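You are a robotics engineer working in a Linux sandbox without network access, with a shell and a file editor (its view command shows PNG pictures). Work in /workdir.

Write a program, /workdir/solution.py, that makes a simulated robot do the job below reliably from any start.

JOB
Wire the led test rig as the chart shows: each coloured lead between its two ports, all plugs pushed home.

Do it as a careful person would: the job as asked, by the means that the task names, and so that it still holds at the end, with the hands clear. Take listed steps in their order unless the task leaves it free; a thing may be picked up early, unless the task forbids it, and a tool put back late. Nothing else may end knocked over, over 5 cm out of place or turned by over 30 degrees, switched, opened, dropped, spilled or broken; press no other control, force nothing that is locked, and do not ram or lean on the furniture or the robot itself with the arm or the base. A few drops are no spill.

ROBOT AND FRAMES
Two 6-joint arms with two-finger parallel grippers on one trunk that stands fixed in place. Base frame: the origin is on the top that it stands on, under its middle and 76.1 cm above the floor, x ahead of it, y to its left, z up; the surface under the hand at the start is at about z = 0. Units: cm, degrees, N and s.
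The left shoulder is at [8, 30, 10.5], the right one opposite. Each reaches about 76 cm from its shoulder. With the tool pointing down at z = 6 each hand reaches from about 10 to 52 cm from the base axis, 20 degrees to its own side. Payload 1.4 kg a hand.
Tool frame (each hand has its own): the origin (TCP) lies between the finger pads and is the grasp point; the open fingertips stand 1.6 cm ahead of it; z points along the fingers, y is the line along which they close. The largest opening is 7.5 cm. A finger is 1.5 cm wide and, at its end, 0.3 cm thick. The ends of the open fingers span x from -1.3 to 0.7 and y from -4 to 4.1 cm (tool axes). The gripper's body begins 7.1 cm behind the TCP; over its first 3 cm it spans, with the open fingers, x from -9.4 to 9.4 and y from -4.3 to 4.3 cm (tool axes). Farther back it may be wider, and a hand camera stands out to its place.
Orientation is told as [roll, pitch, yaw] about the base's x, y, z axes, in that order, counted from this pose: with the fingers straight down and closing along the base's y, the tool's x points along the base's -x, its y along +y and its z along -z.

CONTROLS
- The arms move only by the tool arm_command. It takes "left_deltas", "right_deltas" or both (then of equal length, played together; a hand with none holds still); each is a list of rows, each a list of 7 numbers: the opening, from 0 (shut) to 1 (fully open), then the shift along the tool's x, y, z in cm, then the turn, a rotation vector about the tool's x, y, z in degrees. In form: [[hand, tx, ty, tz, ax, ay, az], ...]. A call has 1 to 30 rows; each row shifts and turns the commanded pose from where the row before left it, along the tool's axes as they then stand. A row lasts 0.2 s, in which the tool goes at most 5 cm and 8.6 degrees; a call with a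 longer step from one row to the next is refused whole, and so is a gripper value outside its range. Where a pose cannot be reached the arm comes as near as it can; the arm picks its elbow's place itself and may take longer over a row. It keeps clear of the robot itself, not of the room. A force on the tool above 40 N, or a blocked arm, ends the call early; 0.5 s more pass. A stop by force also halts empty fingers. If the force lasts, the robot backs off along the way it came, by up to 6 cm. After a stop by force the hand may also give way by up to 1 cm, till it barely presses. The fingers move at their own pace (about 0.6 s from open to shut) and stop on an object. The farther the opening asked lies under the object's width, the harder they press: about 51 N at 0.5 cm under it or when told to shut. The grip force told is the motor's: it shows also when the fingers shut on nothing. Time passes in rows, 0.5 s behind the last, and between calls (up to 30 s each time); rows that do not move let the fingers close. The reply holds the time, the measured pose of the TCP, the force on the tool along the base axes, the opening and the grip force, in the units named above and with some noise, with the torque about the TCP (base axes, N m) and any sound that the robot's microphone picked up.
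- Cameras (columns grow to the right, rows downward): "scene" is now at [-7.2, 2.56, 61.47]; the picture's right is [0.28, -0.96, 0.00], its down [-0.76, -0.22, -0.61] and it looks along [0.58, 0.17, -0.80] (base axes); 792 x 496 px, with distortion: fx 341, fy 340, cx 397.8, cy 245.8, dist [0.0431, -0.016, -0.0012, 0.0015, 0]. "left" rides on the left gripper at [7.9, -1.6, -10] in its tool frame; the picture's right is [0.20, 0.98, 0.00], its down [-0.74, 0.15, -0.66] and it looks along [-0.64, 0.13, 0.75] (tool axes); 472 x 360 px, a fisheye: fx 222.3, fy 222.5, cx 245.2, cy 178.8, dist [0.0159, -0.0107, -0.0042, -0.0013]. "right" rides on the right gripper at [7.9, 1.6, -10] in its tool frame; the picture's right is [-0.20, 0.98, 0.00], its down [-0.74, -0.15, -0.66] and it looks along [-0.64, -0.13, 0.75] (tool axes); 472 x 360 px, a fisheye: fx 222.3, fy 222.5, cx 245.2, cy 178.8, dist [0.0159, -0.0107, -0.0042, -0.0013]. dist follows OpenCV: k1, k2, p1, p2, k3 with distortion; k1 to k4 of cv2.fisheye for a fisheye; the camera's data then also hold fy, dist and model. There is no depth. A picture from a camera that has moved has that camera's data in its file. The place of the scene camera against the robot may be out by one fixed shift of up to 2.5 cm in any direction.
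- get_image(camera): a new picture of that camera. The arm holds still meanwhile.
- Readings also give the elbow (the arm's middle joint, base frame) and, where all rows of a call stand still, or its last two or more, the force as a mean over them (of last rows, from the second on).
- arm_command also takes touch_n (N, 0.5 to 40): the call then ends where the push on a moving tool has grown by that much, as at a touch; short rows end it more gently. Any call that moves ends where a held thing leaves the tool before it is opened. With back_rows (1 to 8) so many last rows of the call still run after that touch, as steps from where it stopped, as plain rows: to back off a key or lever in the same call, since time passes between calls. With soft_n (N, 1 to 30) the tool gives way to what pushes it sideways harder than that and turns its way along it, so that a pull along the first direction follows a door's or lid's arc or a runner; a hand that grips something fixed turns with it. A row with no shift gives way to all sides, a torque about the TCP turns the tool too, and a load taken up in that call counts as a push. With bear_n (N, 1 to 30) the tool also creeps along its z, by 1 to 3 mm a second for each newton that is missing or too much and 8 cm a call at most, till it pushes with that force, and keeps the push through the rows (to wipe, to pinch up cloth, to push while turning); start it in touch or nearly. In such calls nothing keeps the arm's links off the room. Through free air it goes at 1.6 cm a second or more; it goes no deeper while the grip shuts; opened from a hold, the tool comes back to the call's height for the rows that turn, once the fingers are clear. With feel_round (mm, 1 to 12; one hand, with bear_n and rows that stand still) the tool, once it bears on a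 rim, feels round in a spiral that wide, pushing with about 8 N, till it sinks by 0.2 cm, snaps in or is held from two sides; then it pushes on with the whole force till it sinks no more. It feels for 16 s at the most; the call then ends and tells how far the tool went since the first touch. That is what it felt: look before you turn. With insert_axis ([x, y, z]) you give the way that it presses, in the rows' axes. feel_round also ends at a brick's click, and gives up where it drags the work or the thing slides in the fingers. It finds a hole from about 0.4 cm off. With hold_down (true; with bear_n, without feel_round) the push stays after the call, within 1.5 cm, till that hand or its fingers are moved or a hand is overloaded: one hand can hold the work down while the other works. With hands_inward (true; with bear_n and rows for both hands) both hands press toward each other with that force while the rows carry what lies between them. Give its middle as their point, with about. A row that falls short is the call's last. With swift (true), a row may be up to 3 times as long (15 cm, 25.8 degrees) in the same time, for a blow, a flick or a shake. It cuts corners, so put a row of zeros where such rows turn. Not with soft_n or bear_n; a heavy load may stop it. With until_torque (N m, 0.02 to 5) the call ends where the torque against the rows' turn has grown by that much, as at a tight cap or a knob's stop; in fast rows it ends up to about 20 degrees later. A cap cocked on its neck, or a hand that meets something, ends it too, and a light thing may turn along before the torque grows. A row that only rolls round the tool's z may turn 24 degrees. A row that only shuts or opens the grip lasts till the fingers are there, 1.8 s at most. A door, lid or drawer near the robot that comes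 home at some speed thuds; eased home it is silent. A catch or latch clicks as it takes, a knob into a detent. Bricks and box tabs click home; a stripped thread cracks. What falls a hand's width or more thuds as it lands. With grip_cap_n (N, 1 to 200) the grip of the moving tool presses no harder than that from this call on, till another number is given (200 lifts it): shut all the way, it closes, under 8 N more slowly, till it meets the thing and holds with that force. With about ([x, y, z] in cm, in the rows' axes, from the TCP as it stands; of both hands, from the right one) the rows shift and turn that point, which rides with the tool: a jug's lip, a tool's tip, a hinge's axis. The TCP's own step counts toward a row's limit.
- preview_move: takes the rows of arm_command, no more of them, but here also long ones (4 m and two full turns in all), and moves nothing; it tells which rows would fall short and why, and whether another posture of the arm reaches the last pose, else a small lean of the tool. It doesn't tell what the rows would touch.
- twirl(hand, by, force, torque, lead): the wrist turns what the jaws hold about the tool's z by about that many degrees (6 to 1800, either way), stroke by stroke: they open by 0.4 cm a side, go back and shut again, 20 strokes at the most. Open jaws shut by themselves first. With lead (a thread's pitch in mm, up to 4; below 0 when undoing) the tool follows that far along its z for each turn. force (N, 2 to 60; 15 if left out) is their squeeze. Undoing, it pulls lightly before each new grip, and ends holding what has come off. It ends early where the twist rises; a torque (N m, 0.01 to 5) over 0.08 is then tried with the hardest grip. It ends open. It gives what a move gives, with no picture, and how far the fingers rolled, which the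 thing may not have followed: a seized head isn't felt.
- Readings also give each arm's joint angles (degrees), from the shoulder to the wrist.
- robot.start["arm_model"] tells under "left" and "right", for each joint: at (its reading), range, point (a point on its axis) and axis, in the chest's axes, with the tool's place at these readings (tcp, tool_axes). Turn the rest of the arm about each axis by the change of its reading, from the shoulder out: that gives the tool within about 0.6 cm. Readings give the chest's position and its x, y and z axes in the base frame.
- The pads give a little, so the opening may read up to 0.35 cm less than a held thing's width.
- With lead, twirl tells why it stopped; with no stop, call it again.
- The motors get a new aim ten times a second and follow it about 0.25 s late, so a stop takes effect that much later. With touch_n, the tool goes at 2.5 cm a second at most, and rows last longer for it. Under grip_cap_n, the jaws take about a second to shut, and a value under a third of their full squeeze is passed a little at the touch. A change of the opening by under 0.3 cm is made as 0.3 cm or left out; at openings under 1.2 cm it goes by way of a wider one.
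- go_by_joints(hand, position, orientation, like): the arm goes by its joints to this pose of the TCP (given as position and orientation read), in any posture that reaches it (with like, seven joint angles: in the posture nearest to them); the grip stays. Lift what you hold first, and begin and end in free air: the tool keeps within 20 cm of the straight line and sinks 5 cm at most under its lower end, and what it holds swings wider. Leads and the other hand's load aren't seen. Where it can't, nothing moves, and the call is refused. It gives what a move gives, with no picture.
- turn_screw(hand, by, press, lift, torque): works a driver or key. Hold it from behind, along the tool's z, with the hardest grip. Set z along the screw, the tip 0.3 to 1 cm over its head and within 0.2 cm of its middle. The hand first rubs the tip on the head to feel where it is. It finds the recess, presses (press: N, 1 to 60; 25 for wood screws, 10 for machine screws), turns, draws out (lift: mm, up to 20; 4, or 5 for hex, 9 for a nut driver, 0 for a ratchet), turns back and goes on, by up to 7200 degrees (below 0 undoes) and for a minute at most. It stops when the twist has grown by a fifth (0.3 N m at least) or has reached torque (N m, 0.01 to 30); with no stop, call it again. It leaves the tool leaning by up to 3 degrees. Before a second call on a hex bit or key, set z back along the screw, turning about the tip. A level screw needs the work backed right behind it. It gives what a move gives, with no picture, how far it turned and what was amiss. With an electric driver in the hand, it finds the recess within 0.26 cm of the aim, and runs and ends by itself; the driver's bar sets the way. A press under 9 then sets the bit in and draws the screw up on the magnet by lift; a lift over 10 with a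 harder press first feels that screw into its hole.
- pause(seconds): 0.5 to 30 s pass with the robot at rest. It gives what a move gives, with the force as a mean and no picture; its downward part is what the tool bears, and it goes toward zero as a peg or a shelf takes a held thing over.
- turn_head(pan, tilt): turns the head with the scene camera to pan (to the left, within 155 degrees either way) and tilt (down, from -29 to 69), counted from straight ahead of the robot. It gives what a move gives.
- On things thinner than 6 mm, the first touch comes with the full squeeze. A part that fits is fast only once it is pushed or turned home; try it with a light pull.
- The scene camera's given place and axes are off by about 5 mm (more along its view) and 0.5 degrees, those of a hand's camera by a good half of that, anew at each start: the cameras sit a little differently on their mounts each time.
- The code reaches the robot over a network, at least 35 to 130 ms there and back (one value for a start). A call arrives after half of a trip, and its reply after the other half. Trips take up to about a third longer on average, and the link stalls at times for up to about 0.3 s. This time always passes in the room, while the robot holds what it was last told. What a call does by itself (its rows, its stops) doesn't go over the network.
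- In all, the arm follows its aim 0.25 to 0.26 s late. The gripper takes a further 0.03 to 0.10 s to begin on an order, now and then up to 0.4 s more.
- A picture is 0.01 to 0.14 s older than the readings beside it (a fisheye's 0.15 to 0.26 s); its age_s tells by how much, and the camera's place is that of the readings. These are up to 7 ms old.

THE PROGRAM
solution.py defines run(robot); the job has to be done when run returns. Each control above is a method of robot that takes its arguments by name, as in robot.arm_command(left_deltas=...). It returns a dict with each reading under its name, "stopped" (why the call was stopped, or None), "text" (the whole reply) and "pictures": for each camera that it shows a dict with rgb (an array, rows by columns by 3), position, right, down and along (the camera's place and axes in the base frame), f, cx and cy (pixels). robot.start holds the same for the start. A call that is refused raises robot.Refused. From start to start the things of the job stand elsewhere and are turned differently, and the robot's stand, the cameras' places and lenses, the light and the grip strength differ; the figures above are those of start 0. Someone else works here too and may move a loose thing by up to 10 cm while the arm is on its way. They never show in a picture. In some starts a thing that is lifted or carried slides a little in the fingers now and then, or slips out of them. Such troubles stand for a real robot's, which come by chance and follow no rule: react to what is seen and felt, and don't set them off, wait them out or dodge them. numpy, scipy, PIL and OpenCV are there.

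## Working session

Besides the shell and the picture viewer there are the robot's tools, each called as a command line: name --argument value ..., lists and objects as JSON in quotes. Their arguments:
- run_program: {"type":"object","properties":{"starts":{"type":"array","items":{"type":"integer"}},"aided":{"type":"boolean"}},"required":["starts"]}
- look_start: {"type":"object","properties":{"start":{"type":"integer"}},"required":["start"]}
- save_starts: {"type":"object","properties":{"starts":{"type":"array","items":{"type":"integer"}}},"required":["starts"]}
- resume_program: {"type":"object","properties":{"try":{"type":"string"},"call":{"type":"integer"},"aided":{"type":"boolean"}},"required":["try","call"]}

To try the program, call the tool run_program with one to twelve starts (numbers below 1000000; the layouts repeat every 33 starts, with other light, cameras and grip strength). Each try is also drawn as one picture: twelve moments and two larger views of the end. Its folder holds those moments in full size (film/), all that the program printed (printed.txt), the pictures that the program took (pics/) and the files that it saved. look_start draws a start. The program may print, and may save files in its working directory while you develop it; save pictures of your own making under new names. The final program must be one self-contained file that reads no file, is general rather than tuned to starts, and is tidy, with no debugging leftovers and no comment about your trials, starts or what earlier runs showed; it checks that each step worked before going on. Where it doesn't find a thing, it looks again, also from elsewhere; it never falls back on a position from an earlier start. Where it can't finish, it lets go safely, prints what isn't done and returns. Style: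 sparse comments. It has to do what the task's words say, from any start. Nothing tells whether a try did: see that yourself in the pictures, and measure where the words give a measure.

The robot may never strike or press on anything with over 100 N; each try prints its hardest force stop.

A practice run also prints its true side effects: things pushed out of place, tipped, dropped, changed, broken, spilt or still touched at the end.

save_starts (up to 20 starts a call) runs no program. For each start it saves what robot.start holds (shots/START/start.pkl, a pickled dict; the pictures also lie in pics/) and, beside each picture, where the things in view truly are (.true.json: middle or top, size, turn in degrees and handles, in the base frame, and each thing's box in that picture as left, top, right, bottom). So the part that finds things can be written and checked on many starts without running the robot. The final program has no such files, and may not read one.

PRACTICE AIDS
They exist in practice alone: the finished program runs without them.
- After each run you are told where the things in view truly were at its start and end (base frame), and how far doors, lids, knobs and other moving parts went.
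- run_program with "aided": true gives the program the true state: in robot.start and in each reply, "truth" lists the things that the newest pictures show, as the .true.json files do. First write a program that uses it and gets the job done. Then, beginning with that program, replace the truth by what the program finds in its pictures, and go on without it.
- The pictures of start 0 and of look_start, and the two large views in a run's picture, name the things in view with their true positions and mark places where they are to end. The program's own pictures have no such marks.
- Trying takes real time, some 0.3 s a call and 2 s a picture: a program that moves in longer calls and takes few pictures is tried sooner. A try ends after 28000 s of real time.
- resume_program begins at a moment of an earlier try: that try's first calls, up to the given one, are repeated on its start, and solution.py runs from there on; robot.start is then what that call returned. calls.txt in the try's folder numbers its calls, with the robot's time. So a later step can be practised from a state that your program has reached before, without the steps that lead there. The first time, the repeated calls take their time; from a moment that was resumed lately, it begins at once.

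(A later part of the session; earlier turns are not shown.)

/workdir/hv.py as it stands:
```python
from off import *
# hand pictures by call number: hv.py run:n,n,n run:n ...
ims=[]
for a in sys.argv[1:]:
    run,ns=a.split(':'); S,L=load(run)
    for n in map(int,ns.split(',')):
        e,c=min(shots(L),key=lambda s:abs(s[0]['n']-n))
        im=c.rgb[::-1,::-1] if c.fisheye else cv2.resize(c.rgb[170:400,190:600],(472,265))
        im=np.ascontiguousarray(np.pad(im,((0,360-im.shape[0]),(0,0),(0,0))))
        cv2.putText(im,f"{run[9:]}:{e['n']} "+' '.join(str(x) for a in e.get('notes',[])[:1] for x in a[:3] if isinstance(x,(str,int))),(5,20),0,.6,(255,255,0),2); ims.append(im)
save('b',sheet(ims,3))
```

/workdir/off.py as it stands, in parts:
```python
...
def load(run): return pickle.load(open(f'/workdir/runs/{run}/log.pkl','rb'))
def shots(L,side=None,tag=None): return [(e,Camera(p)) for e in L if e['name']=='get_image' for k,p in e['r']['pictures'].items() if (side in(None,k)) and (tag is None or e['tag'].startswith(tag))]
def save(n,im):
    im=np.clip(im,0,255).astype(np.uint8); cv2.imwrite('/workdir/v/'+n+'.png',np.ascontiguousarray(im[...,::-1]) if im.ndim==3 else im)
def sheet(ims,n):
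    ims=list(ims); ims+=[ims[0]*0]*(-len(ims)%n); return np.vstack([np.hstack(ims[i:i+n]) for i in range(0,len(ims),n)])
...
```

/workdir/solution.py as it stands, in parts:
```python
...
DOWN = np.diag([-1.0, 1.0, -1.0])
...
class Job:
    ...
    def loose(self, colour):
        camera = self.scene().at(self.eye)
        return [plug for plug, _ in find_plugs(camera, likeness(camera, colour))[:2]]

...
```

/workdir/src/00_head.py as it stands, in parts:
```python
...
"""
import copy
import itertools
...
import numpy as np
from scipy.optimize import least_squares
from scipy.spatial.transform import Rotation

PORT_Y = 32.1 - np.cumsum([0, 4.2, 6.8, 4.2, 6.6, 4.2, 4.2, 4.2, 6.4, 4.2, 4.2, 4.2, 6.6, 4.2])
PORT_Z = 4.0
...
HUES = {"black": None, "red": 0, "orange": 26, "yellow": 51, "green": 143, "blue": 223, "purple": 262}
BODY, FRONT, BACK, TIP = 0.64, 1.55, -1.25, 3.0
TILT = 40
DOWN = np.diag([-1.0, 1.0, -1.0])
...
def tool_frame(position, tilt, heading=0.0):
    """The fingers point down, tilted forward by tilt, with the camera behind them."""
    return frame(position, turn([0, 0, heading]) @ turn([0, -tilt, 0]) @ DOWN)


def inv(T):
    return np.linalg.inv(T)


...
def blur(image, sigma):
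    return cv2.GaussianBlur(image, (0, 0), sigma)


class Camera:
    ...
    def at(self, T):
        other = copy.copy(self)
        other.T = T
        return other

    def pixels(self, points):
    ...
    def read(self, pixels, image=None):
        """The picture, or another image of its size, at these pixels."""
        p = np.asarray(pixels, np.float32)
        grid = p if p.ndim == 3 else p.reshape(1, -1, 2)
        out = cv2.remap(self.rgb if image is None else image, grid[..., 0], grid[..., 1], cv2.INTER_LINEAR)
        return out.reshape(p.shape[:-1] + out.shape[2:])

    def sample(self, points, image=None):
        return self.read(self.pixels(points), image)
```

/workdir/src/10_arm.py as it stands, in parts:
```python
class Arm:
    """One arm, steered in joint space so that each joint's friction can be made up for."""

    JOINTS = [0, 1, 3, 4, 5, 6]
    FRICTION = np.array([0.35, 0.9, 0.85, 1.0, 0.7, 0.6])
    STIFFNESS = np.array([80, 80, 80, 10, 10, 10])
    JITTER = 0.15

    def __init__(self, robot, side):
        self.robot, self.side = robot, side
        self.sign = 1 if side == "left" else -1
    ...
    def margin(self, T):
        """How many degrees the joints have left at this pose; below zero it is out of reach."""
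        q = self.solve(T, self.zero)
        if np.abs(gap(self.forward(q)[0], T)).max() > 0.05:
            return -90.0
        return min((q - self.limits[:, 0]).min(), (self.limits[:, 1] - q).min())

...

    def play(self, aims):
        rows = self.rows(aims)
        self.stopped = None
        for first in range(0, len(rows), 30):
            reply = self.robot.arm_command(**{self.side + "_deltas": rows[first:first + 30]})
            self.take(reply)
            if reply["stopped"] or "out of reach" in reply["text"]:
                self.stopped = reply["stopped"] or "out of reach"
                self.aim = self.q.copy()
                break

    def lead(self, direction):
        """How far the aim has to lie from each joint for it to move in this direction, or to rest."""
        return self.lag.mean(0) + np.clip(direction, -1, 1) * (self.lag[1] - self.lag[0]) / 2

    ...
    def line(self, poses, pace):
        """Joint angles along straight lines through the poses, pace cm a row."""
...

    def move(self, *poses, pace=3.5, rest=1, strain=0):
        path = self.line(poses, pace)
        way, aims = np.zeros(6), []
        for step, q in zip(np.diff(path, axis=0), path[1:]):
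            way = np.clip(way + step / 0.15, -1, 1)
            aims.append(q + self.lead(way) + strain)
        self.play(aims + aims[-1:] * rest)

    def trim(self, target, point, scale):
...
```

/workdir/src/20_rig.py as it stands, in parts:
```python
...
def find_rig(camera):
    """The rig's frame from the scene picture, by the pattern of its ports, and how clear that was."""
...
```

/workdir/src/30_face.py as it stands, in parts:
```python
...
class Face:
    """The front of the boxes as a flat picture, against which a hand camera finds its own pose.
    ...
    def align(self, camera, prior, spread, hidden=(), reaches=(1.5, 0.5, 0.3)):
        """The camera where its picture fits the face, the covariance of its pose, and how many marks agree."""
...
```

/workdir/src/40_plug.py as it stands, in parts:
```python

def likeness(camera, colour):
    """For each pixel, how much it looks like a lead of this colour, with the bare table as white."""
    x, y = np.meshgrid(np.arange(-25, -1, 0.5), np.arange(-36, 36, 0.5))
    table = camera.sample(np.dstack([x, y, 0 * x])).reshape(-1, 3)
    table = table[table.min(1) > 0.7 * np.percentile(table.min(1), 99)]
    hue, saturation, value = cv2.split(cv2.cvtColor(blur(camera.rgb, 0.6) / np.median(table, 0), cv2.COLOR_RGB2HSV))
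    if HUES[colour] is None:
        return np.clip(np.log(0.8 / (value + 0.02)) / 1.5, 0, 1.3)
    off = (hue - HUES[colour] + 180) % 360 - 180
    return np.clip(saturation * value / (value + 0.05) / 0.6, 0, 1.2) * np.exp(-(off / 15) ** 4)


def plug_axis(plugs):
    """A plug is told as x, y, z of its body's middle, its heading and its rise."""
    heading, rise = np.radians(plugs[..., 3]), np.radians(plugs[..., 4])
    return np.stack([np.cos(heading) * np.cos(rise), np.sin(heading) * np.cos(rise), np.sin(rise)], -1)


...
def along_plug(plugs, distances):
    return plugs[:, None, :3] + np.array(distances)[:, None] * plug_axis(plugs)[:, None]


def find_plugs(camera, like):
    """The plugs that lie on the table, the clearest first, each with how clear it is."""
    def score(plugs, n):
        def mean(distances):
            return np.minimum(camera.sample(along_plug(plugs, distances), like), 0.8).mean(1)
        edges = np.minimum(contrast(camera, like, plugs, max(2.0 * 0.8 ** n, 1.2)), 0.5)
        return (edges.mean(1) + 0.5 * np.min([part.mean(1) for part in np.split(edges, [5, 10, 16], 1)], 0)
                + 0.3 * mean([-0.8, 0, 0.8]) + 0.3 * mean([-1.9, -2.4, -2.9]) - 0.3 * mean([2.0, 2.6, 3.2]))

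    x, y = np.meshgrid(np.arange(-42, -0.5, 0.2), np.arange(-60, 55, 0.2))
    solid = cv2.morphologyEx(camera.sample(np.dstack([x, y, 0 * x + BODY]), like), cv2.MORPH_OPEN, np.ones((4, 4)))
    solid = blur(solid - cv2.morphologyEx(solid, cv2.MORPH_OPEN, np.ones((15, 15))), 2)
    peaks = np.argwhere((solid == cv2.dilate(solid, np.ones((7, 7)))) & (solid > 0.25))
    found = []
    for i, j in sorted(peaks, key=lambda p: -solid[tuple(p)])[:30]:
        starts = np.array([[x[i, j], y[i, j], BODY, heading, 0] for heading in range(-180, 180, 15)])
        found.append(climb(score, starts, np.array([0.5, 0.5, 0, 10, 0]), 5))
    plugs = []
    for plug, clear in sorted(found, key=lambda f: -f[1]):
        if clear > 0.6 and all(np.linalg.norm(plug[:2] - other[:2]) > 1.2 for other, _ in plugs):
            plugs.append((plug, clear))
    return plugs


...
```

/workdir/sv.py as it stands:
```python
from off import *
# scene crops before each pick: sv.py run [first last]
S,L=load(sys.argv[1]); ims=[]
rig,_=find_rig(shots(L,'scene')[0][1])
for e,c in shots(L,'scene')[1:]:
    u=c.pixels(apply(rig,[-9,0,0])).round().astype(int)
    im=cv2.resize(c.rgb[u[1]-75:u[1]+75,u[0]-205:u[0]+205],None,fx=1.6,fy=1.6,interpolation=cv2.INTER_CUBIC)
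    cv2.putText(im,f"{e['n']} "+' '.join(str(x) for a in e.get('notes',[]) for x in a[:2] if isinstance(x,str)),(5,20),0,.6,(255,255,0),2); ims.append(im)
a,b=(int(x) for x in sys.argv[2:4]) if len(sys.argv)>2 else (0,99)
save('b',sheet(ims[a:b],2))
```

View /workdir/v/b.png

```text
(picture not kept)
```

```bash
cd /workdir
ls -la solution.py src
```

```text
-rw-r--r-- 1 agent agent 37400 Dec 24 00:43 solution.py

src:
total 56
drwxr-xr-x 2 agent agent 4096 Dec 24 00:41 .
drwxr-xr-x 9 agent agent 4096 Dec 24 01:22 ..
-rw-r--r-- 1 agent agent 3998 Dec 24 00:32 00_head.py
-rw-r--r-- 1 agent agent 7384 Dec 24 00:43 10_arm.py
-rw-r--r-- 1 agent agent 1274 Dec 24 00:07 20_rig.py
-rw-r--r-- 1 agent agent 6155 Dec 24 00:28 30_face.py
-rw-r--r-- 1 agent agent 5094 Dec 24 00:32 40_plug.py
-rw-r--r-- 1 agent agent 1200 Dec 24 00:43 45_fingers.py
-rw-r--r-- 1 agent agent 3372 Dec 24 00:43 50_hand.py
-rw-r--r-- 1 agent agent 7296 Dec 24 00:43 60_job.py
```

```bash
cd /workdir && cat > t14.py <<'E'
from off import *
S=pickle.load(open('shots/0/start.pkl','rb'))
arm=Arm(types.SimpleNamespace(start=S),'left'); print(arm.limits.T)
hs=np.arange(-180,181,10)
for tilt in (40,20):
  for x in (40,32,24,18):
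    out=[]
    for y in (50,40,30,20,10,0,-10,-20,-30):
        ok=[h for h in hs if min(arm.margin(tool_frame([x,y,z],tilt,h)) for z in (1.7,9))>3]
        out.append(f"{y}:[{min(ok)},{max(ok)}]{'' if len(ok)==(max(ok)-min(ok))//10+1 else '*'}" if ok else f"{y}:-")
    print(tilt,x,' '.join(out))
E
python3 t14.py
```

```text
[[-148.  -88.    2.  -88.    2. -118.]
 [ 173.  118.  175.   88.  178.  118.]]
40 40 50:[-60,120] 40:[-70,110] 30:[-90,90] 20:[-110,70] 10:[-120,60] 0:[-120,40] -10:[-110,10] -20:[-80,-30] -30:-
40 32 50:[-50,130] 40:[-70,110] 30:[-90,90] 20:[-110,70] 10:[-130,50] 0:[-140,40] -10:[-130,20] -20:[-110,-20] -30:-
40 24 50:[-40,140] 40:[-60,110] 30:[-80,80] 20:[-110,60] 10:[-140,40] 0:[-150,30] -10:[-150,20] -20:[-130,-10] -30:-
40 18 50:[-30,150] 40:[-40,120] 30:[-60,60] 20:[-120,40] 10:[-150,30] 0:[-160,20] -10:[-160,10] -20:[-140,-10] -30:[-90,-70]
20 40 50:[-70,140] 40:[-90,120] 30:[-110,110] 20:[-120,90] 10:[-140,70] 0:[-120,40] -10:[-50,-50] -20:- -30:-
20 32 50:[-70,140] 40:[-80,130] 30:[-110,110] 20:[-130,80] 10:[-140,70] 0:[-150,50] -10:[-130,10] -20:- -30:-
20 24 50:[-60,150] 40:[-80,130] 30:[-100,100] 20:[-130,80] 10:[-150,60] 0:[-170,50] -10:[-150,20] -20:- -30:-
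20 18 50:[-50,160] 40:[-60,140] 30:[-100,100] 20:[-140,60] 10:[-160,50] 0:[-170,40] -10:[-170,20] -20:[-110,-40] -30:-
```

```bash
cd /workdir && cp -r src src_013 && python3 - <<'E'
import re
p='src/00_head.py'; s=open(p).read()
s=s.replace("from scipy.optimize import least_squares\n","from scipy.spatial.distance import cdist\n")
s=s.replace("PORT_Y = 32.1",'CHART = {"black": (1, 5), "red": (0, 2), "orange": (3, 4), "yellow": (6, 9), "blue": (7, 10), "green": (8, 12), "purple": (11, 13)}\nPORT_Y = 32.1',1)
s=s.replace("TILT = 40","CABLE = 29.5\nTILT = 40")
open(p,'w').write(s)
p='src/10_arm.py'; s=open(p).read()
s=s.replace('''

class Arm:''','''

class Link:
    """Passes calls on to the robot and keeps what its microphone has heard."""

    def __init__(self, robot):
        self.robot, self.start, self.sounds = robot, robot.start, []

    def __getattr__(self, name):
        def call(**arguments):
            reply = getattr(self.robot, name)(**arguments)
            self.sounds += [sound for sound in ("snap", "pop") if sound in str(reply.get("heard"))]
            return reply
        return call


class Arm:''',1)
s=s.replace('''    def play(self, aims):''','''    def play(self, aims, **guard):''').replace('''rows[first:first + 30]})''','''rows[first:first + 30]}, **guard)''')
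s=s.replace('''    def move(self, *poses, pace=3.5, rest=1, strain=0):
        path = self.line(poses, pace)
        way, aims = np.zeros(6), []
        for step, q in zip(np.diff(path, axis=0), path[1:]):
            way = np.clip(way + step / 0.15, -1, 1)
            aims.append(q + self.lead(way) + strain)
        self.play(aims + aims[-1:] * rest)
''','''    def aims(self, poses, pace):
        path = self.line(poses, pace)
        way, aims = np.zeros(6), []
        for step, q in zip(np.diff(path, axis=0), path[1:]):
            way = np.clip(way + step / 0.15, -1, 1)
            aims.append(q + self.lead(way))
        return aims

    def move(self, *poses, pace=3.5, **guard):
        aims = self.aims(poses, pace)
        self.play(aims + aims[-1:], **guard)
''')
open(p,'w').write(s)

p='src/40_plug.py'; s=open(p).read()
a=s.index('def likeness'); b=s.index('def plug_axis')
s=s[:a]+'''def tones(camera):
    """Hue, saturation and value of each pixel, with the bare table as white."""
    x, y = np.meshgrid(np.arange(-25, -1, 0.5), np.arange(-36, 36, 0.5))
    table = camera.sample(np.dstack([x, y, 0 * x])).reshape(-1, 3)
    white = np.median(table[table.min(1) >= 0.7 * np.percentile(table.min(1), 99)], 0) + 1
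    return cv2.split(cv2.cvtColor(blur(camera.rgb, 0.6) / white, cv2.COLOR_RGB2HSV))


def bareness(camera):
    _, saturation, value = tones(camera)
    return np.clip((0.4 - saturation) / 0.15, 0, 1) * np.clip((value - 0.35) / 0.2, 0, 1)


def likeness(camera, colour):
    """For each pixel, how much it looks like a lead of this colour."""
    hue, saturation, value = tones(camera)
    if HUES[colour] is None:
        return np.clip(np.log(0.8 / (value + 0.02)) / 1.5, 0, 1.3) * np.clip((0.6 - saturation * value / (value + 0.05)) / 0.25, 0, 1)
    off = (hue - HUES[colour] + 180) % 360 - 180
    return np.clip(saturation * value / (value + 0.05) / 0.6, 0, 1.2) * np.exp(-(off / 15) ** 4)


'''+s[b:]
s=s.replace('''def find_plugs(camera, like):
    """The plugs that lie on the table, the clearest first, each with how clear it is."""
''','''def find_plugs(camera, colour):
    """The plugs of this colour that lie on the table, the clearest first, each with how clear it is."""
    like, bare = likeness(camera, colour), bareness(camera)
    around = np.array([[2.2 * np.cos(a), 2.2 * np.sin(a), -BODY] for a in np.radians(np.arange(0, 360, 15))])

''')
s=s.replace('''        if clear > 0.6 and all(''','''        clear -= max(0.5 - camera.sample(plug[:3] + around, bare).mean(), 0)
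        if clear > 0.6 and along_plug(plug[None], [BACK, TIP])[..., 0].max() < 0.8 and all(''')
open(p,'w').write(s)
E
cat > src/55_plan.py <<'E'


def seated(port):
    return np.r_[-FRONT, PORT_Y[port], PORT_Z, 0, 0]


def is_loose(plug):
    return plug[2] < PORT_Z


def course(ends):
    """Where a lead between these plugs comes to lie, seen from above."""
    plugs = np.array([ends[0], ends[-1]])
    a, d = along_plug(plugs, [-2.3])[:, 0, :2]
    b, c = [a, d] - plug_axis(plugs)[:, :2] * np.sqrt(max(CABLE ** 2 - (a - d) @ (a - d), 1)) / 1.65
    t = np.linspace(0, 1, 30)[:, None]
    return np.vstack([plugs[0, :2], (1 - t) ** 3 * a + 3 * t * (1 - t) * ((1 - t) * b + t * c) + t ** 3 * d, plugs[1, :2]])


def cover(curve, plug):
    """How likely a cable that is laid along the curve is to end up on top of the plug."""
    return np.exp(-cdist(curve, along_plug(plug[None], [-1.2, 0, 1.2])[0, :, :2], "sqeuclidean").min() / 4)


def outcome(leads, colour, end, port):
    """The ends of all leads once this end is in this port; a loose other end is drawn along."""
    advance = 0.4 * (-FRONT - leads[colour][end][0])
    others = [plug + np.r_[min(advance, max(-TIP - plug[0], 0)), 0, 0, 0, 0] * is_loose(plug)
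              for i, plug in enumerate(leads[colour]) if i != end]
    return {**leads, colour: [seated(port)] + others}


def risk(leads, colour):
    """How much this lead, laid last, is in the way of the plugs that are still loose."""
    curve, own = course(leads[colour]), leads[colour][-1]
    total = cover(curve[:12], own) if is_loose(own) else 0
    for other, ends in leads.items():
        if other != colour and ends:
            theirs = course(ends)
            total += sum(cover(curve, plug) for plug in ends if is_loose(plug))
            total += 0.2 * (any(map(is_loose, ends)) and cdist(curve, theirs).min() < 1)
            total += cover(theirs, own) if is_loose(own) else 0
    return total


def plan(leads, filled):
    """An order for the loose plugs that buries few of them: for each its colour, end and port, and the leads after it."""
    beam = [(0, frozenset(filled), leads, [])]
    while True:
        grown = {}
        for cost, taken, before, steps in beam:
            for colour, ends in before.items():
                for end, port in itertools.product(range(len(ends)), set(CHART[colour]) - taken):
                    if is_loose(ends[end]):
                        after = outcome(before, colour, end, port)
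                        total = cost + risk(after, colour) + 0.005 * abs(ends[end][1] - PORT_Y[port])
                        if total < grown.get(taken | {port}, [np.inf])[0]:
                            grown[taken | {port}] = (total, taken | {port}, after, steps + [(colour, end, port, after)])
        if not grown:
            return beam[0][3]
        beam = sorted(grown.values(), key=lambda state: state[0])[:12]
E
cat > t15.py <<'E'
from off import *
import time
for run in sys.argv[1:]:
    S,L=load(run); e,c=shots(L,'scene')[1]
    rig,_=find_rig(c); c=c.at(inv(rig)@c.T); c=Face().align(c,c.T,np.array([1.5,1.5,1.5,.4,.4,.4]))[0]
    t=time.time(); F={k:find_plugs(c,k) for k in CHART}; print(run,time.time()-t,{k:[round(f[1],2) for f in v] for k,v in F.items()})
    leads={k:[f[0] for f in v[:2]] for k,v in F.items()}
    t=time.time(); P=plan(leads,set()); print(time.time()-t); b=leads
    for k,end,port,after in P: print(f"{k}({b[k][end][1]:.0f})>{port} {risk(after,k):.1f}",end='; '); b=after
    print()
E
python3 t15.py 013_start0 013_start7 013_start13 013_start30
```

```text
013_start0 1.129988431930542 {'black': [np.float32(1.05), np.float32(1.02), np.float32(0.75), np.float32(0.86), np.float32(0.83), np.float32(0.86), np.float32(0.73), np.float32(0.84), np.float32(0.83), np.float32(0.8), np.float32(0.79), np.float32(0.74), np.float32(0.73), np.float32(0.72), np.float32(0.67), np.float32(0.61), np.float32(0.64)], 'red': [np.float32(1.17), np.float32(1.16)], 'orange': [np.float32(1.17), np.float32(1.16)], 'yellow': [np.float32(1.18), np.float32(1.14)], 'blue': [np.float32(1.17), np.float32(1.17)], 'green': [np.float32(1.07), np.float32(1.06)], 'purple': [np.float32(1.13), np.float32(1.11)]}
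1.078399419784546
purple(-29)>13 0.0; purple(-25)>11 0.0; orange(12)>4 0.2; red(22)>2 0.1; green(-12)>12 0.0; blue(-2)>7 0.1; yellow(-12)>9 0.1; yellow(-8)>6 1.2; green(-16)>8 0.0; blue(2)>10 0.0; red(18)>0 1.2; orange(8)>3 0.0; black(31)>5 0.0; black(27)>1 0.0; 
013_start7 1.1440646648406982 {'black': [np.float32(1.08), np.float32(1.06), np.float32(0.99), np.float32(0.92), np.float32(0.74), np.float32(0.85), np.float32(0.84), np.float32(0.81), np.float32(0.8), np.float32(0.78), np.float32(0.78), np.float32(0.73), np.float32(0.72), np.float32(0.64), np.float32(0.68), np.float32(0.65), np.float32(0.63), np.float32(0.61)], 'red': [np.float32(1.2), np.float32(1.18)], 'orange': [np.float32(1.19), np.float32(1.17), np.float32(0.7), np.float32(0.65)], 'yellow': [np.float32(1.16), np.float32(1.15)], 'blue': [np.float32(1.19), np.float32(1.18)], 'green': [np.float32(1.11), np.float32(1.08)], 'purple': [np.float32(1.15), np.float32(1.14)]}
1.1562604904174805
green(-21)>8 0.1; purple(-20)>13 0.0; purple(-25)>11 0.0; green(-16)>12 0.0; blue(1)>10 0.3; orange(12)>4 0.1; blue(-4)>7 0.1; yellow(-5)>9 0.1; red(21)>2 0.1; yellow(-0)>6 0.0; red(17)>0 1.1; orange(7)>3 0.0; black(32)>5 0.0; black(28)>1 0.0; 
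013_start13 1.1305475234985352 {'black': [np.float32(1.02), np.float32(1.0), np.float32(0.88), np.float32(0.92), np.float32(0.64), np.float32(0.86), np.float32(0.84), np.float32(0.84), np.float32(0.81), np.float32(0.82), np.float32(0.81), np.float32(0.8), np.float32(0.76), np.float32(0.65), np.float32(0.75), np.float32(0.7), np.float32(0.73), np.float32(0.69)], 'red': [np.float32(1.16), np.float32(1.16)], 'orange': [np.float32(1.15), np.float32(1.14)], 'yellow': [np.float32(1.12), np.float32(1.12)], 'blue': [np.float32(1.15), np.float32(1.14)], 'green': [np.float32(1.05), np.float32(1.02)], 'purple': [np.float32(1.14), np.float32(1.13)]}
1.1013023853302002
blue(-4)>7 0.1; yellow(-13)>9 0.0; black(26)>1 0.2; red(21)>2 0.0; blue(1)>10 0.3; yellow(-8)>6 0.0; green(-19)>8 0.0; green(-23)>12 0.5; purple(-29)>11 0.0; purple(-34)>13 0.0; red(16)>0 0.8; orange(11)>3 0.0; orange(7)>4 0.0; black(31)>5 0.0; 
013_start30 1.2308964729309082 {'black': [np.float32(1.04), np.float32(1.02), np.float32(0.91), np.float32(0.91), np.float32(0.88), np.float32(0.66), np.float32(0.87), np.float32(0.74), np.float32(0.81), np.float32(0.66), np.float32(0.76), np.float32(0.68), np.float32(0.72), np.float32(0.69), np.float32(0.7), np.float32(0.69), np.float32(0.62), np.float32(0.62), np.float32(0.65)], 'red': [np.float32(1.15), np.float32(1.15)], 'orange': [np.float32(1.12), np.float32(1.11)], 'yellow': [np.float32(1.14), np.float32(1.13)], 'blue': [np.float32(1.15), np.float32(1.13)], 'green': [np.float32(1.03), np.float32(0.97)], 'purple': [np.float32(1.11), np.float32(1.09)]}
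1.1068964004516602
orange(9)>4 0.1; blue(-1)>7 0.0; red(23)>2 0.3; black(28)>1 0.0; green(-17)>12 0.5; yellow(-12)>9 0.3; black(32)>5 0.4; red(19)>0 0.0; orange(13)>3 0.0; yellow(-8)>6 1.3; green(-22)>8 0.2; purple(-15)>13 0.0; purple(-20)>11 0.0; blue(2)>10 0.0; 
```

```bash
cd /workdir && cat > t16.py <<'E'
from off import *
ims=[]
for run in sys.argv[1:]:
    S,L=load(run); e,c=shots(L,'scene')[1]
    rig,_=find_rig(c); c=c.at(inv(rig)@c.T); c=Face().align(c,c.T,np.array([1.5,1.5,1.5,.4,.4,.4]))[0]
    im=c.rgb.copy()
    for p,s in find_plugs(c,'black'):
        u=c.pixels(p[:3]).astype(int); cv2.circle(im,tuple(map(int,u)),8,(255,0,255),1); cv2.putText(im,f'{s:.2f}',(int(u[0])+8,int(u[1])),0,.4,(255,255,0),1)
    ims.append(im)
save('b',sheet(ims,2))
E
python3 t16.py 013_start0 013_start7 013_start13 013_start30
```

```text
(no output)
```

View /workdir/v/b.png

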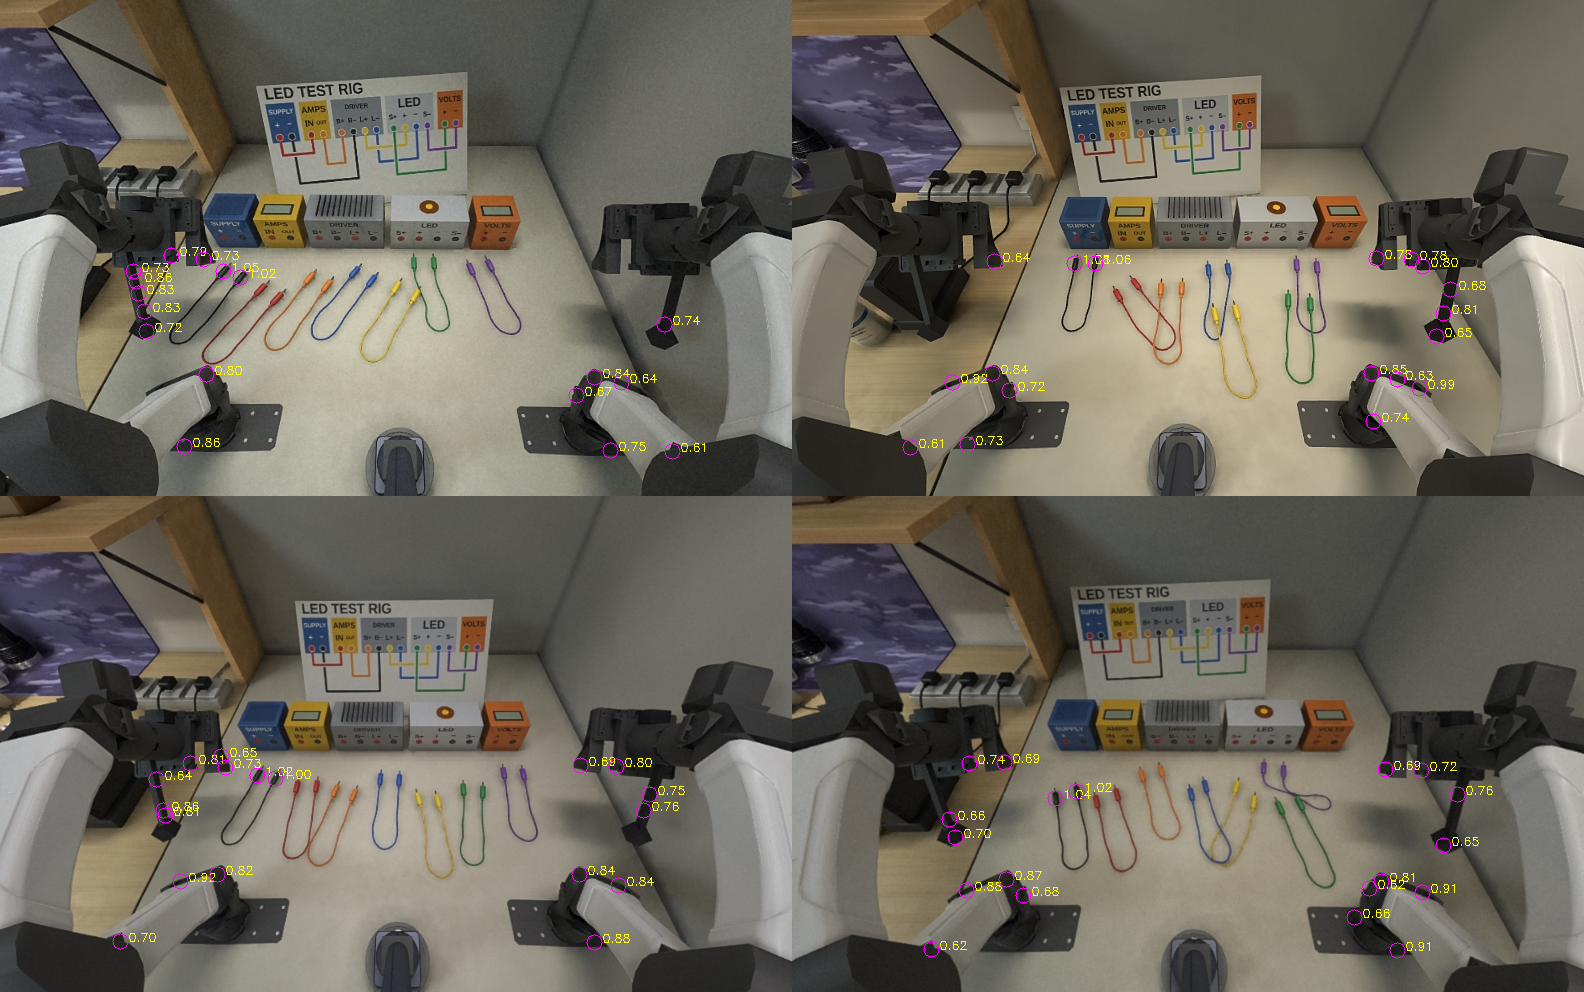

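```bash
cd /workdir && sed -i 's/^import copy$/import copy\nimport functools/' src/00_head.py && cat > src/55_plan.py <<'E'


def seated(port):
    return (-FRONT, PORT_Y[port], PORT_Z, 0, 0)


def is_loose(plug):
    return plug[2] < PORT_Z


@functools.lru_cache(None)
def course(ends):
    """Where a lead between these plugs comes to lie, seen from above."""
    plugs = np.array([ends[0], ends[-1]])
    a, d = along_plug(plugs, [-2.3])[:, 0, :2]
    b, c = [a, d] - plug_axis(plugs)[:, :2] * np.sqrt(max(CABLE ** 2 - (a - d) @ (a - d), 1)) / 1.65
    t = np.linspace(0, 1, 30)[:, None]
    return np.vstack([plugs[0, :2], (1 - t) ** 3 * a + 3 * t * (1 - t) * ((1 - t) * b + t * c) + t ** 3 * d, plugs[1, :2]])


def cover(curve, plug):
    """How likely a cable that is laid along the curve is to end up on top of the plug, if that is loose."""
    body = along_plug(np.array([plug]), [-1.2, 0, 1.2])[0, :, :2]
    return np.exp(-cdist(curve, body, "sqeuclidean").min() / 4) * is_loose(plug)


@functools.lru_cache(None)
def hindrance(top, under):
    """How much the lead that was moved last and another one are in the way of each other's loose plugs."""
    if under == top:
        return cover(course(top)[:12], top[-1])
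    crossed = any(map(is_loose, under)) and cdist(course(top), course(under)).min() < 1
    return sum(cover(course(top), plug) for plug in under) + cover(course(under), top[-1]) + 0.2 * crossed


@functools.lru_cache(None)
def outcome(ends, end, port):
    """The ends of a lead once this end is in this port; a loose other end is drawn along."""
    advance = 0.4 * (-FRONT - ends[end][0])
    return (seated(port), *[(max(min(plug[0] + advance, -TIP), plug[0]), *plug[1:]) for i, plug in enumerate(ends) if i != end])


def plan(leads, filled):
    """An order for the loose plugs that buries few of them: each with its colour, its port and the leads after it."""
    beam = [(0, leads, set(filled), [])]
    while True:
        grown = {}
        for cost, before, taken, steps in beam:
            for colour, ends in before.items():
                for end, port in itertools.product(range(len(ends)), set(CHART[colour]) - taken):
                    if is_loose(ends[end]):
                        after = {**before, colour: outcome(ends, end, port)}
                        total = cost + sum(hindrance(after[colour], other) for other in after.values())
                        total += 0.005 * abs(ends[end][1] - PORT_Y[port])
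                        if total < grown.get(tuple(after.values()), [np.inf])[0]:
                            grown[tuple(after.values())] = (total, after, taken | {port}, steps + [(colour, ends[end], port, after)])
        if not grown:
            return beam[0][3]
        beam = sorted(grown.values(), key=lambda state: state[0])[:400]
E
cat > t15.py <<'E'
from off import *
import time
for run in sys.argv[1:]:
    S,L=load(run); e,c=shots(L,'scene')[1]
    rig,_=find_rig(c); c=c.at(inv(rig)@c.T); c=Face().align(c,c.T,np.array([1.5,1.5,1.5,.4,.4,.4]))[0]
    F={k:find_plugs(c,k) for k in CHART}
    leads={k:tuple(tuple(f[0]) for f in v[:2]) for k,v in F.items()}
    t=time.time(); P=plan(leads,set()); print(round(time.time()-t,1),end=' ')
    for k,p,port,after in P: print(f"{k}({p[1]:.0f})>{port} {sum(hindrance(after[k],o) for o in after.values()):.1f}",end='; ')
    print()
E
python3 t15.py 013_start0 013_start7 013_start13 013_start30
```

```text
0.5 black(31)>1 0.8; purple(-29)>13 0.0; purple(-25)>11 0.0; red(22)>2 0.1; green(-12)>12 0.0; red(18)>0 0.2; orange(12)>3 0.0; orange(8)>4 0.0; blue(-2)>7 0.0; yellow(-12)>9 0.1; yellow(-8)>6 1.2; green(-16)>8 0.0; blue(2)>10 0.0; black(27)>5 0.0; 
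0.6 green(-21)>8 0.1; purple(-20)>13 0.0; purple(-25)>11 0.0; green(-16)>12 0.0; blue(1)>10 0.3; orange(12)>4 0.1; red(21)>2 0.1; blue(-4)>7 0.1; red(17)>0 1.1; orange(7)>3 0.0; yellow(-5)>9 0.1; yellow(-0)>6 0.0; black(32)>5 0.0; black(28)>1 0.0; 
0.6 black(31)>1 0.6; red(21)>2 0.0; red(16)>0 0.2; orange(11)>3 0.0; orange(7)>4 0.0; purple(-29)>13 0.5; green(-19)>12 0.0; blue(-4)>7 0.1; yellow(-13)>9 0.0; blue(1)>10 0.2; yellow(-8)>6 0.0; black(26)>5 0.0; green(-23)>8 0.0; purple(-34)>11 0.0; 
0.6 orange(9)>4 0.1; blue(-1)>7 0.0; red(23)>2 0.3; black(28)>1 0.0; green(-17)>12 0.5; purple(-15)>13 0.5; yellow(-12)>9 0.0; blue(2)>10 0.4; black(32)>5 0.4; red(19)>0 0.0; orange(13)>3 0.0; yellow(-8)>6 0.0; green(-22)>8 0.2; purple(-20)>11 0.0; 
```

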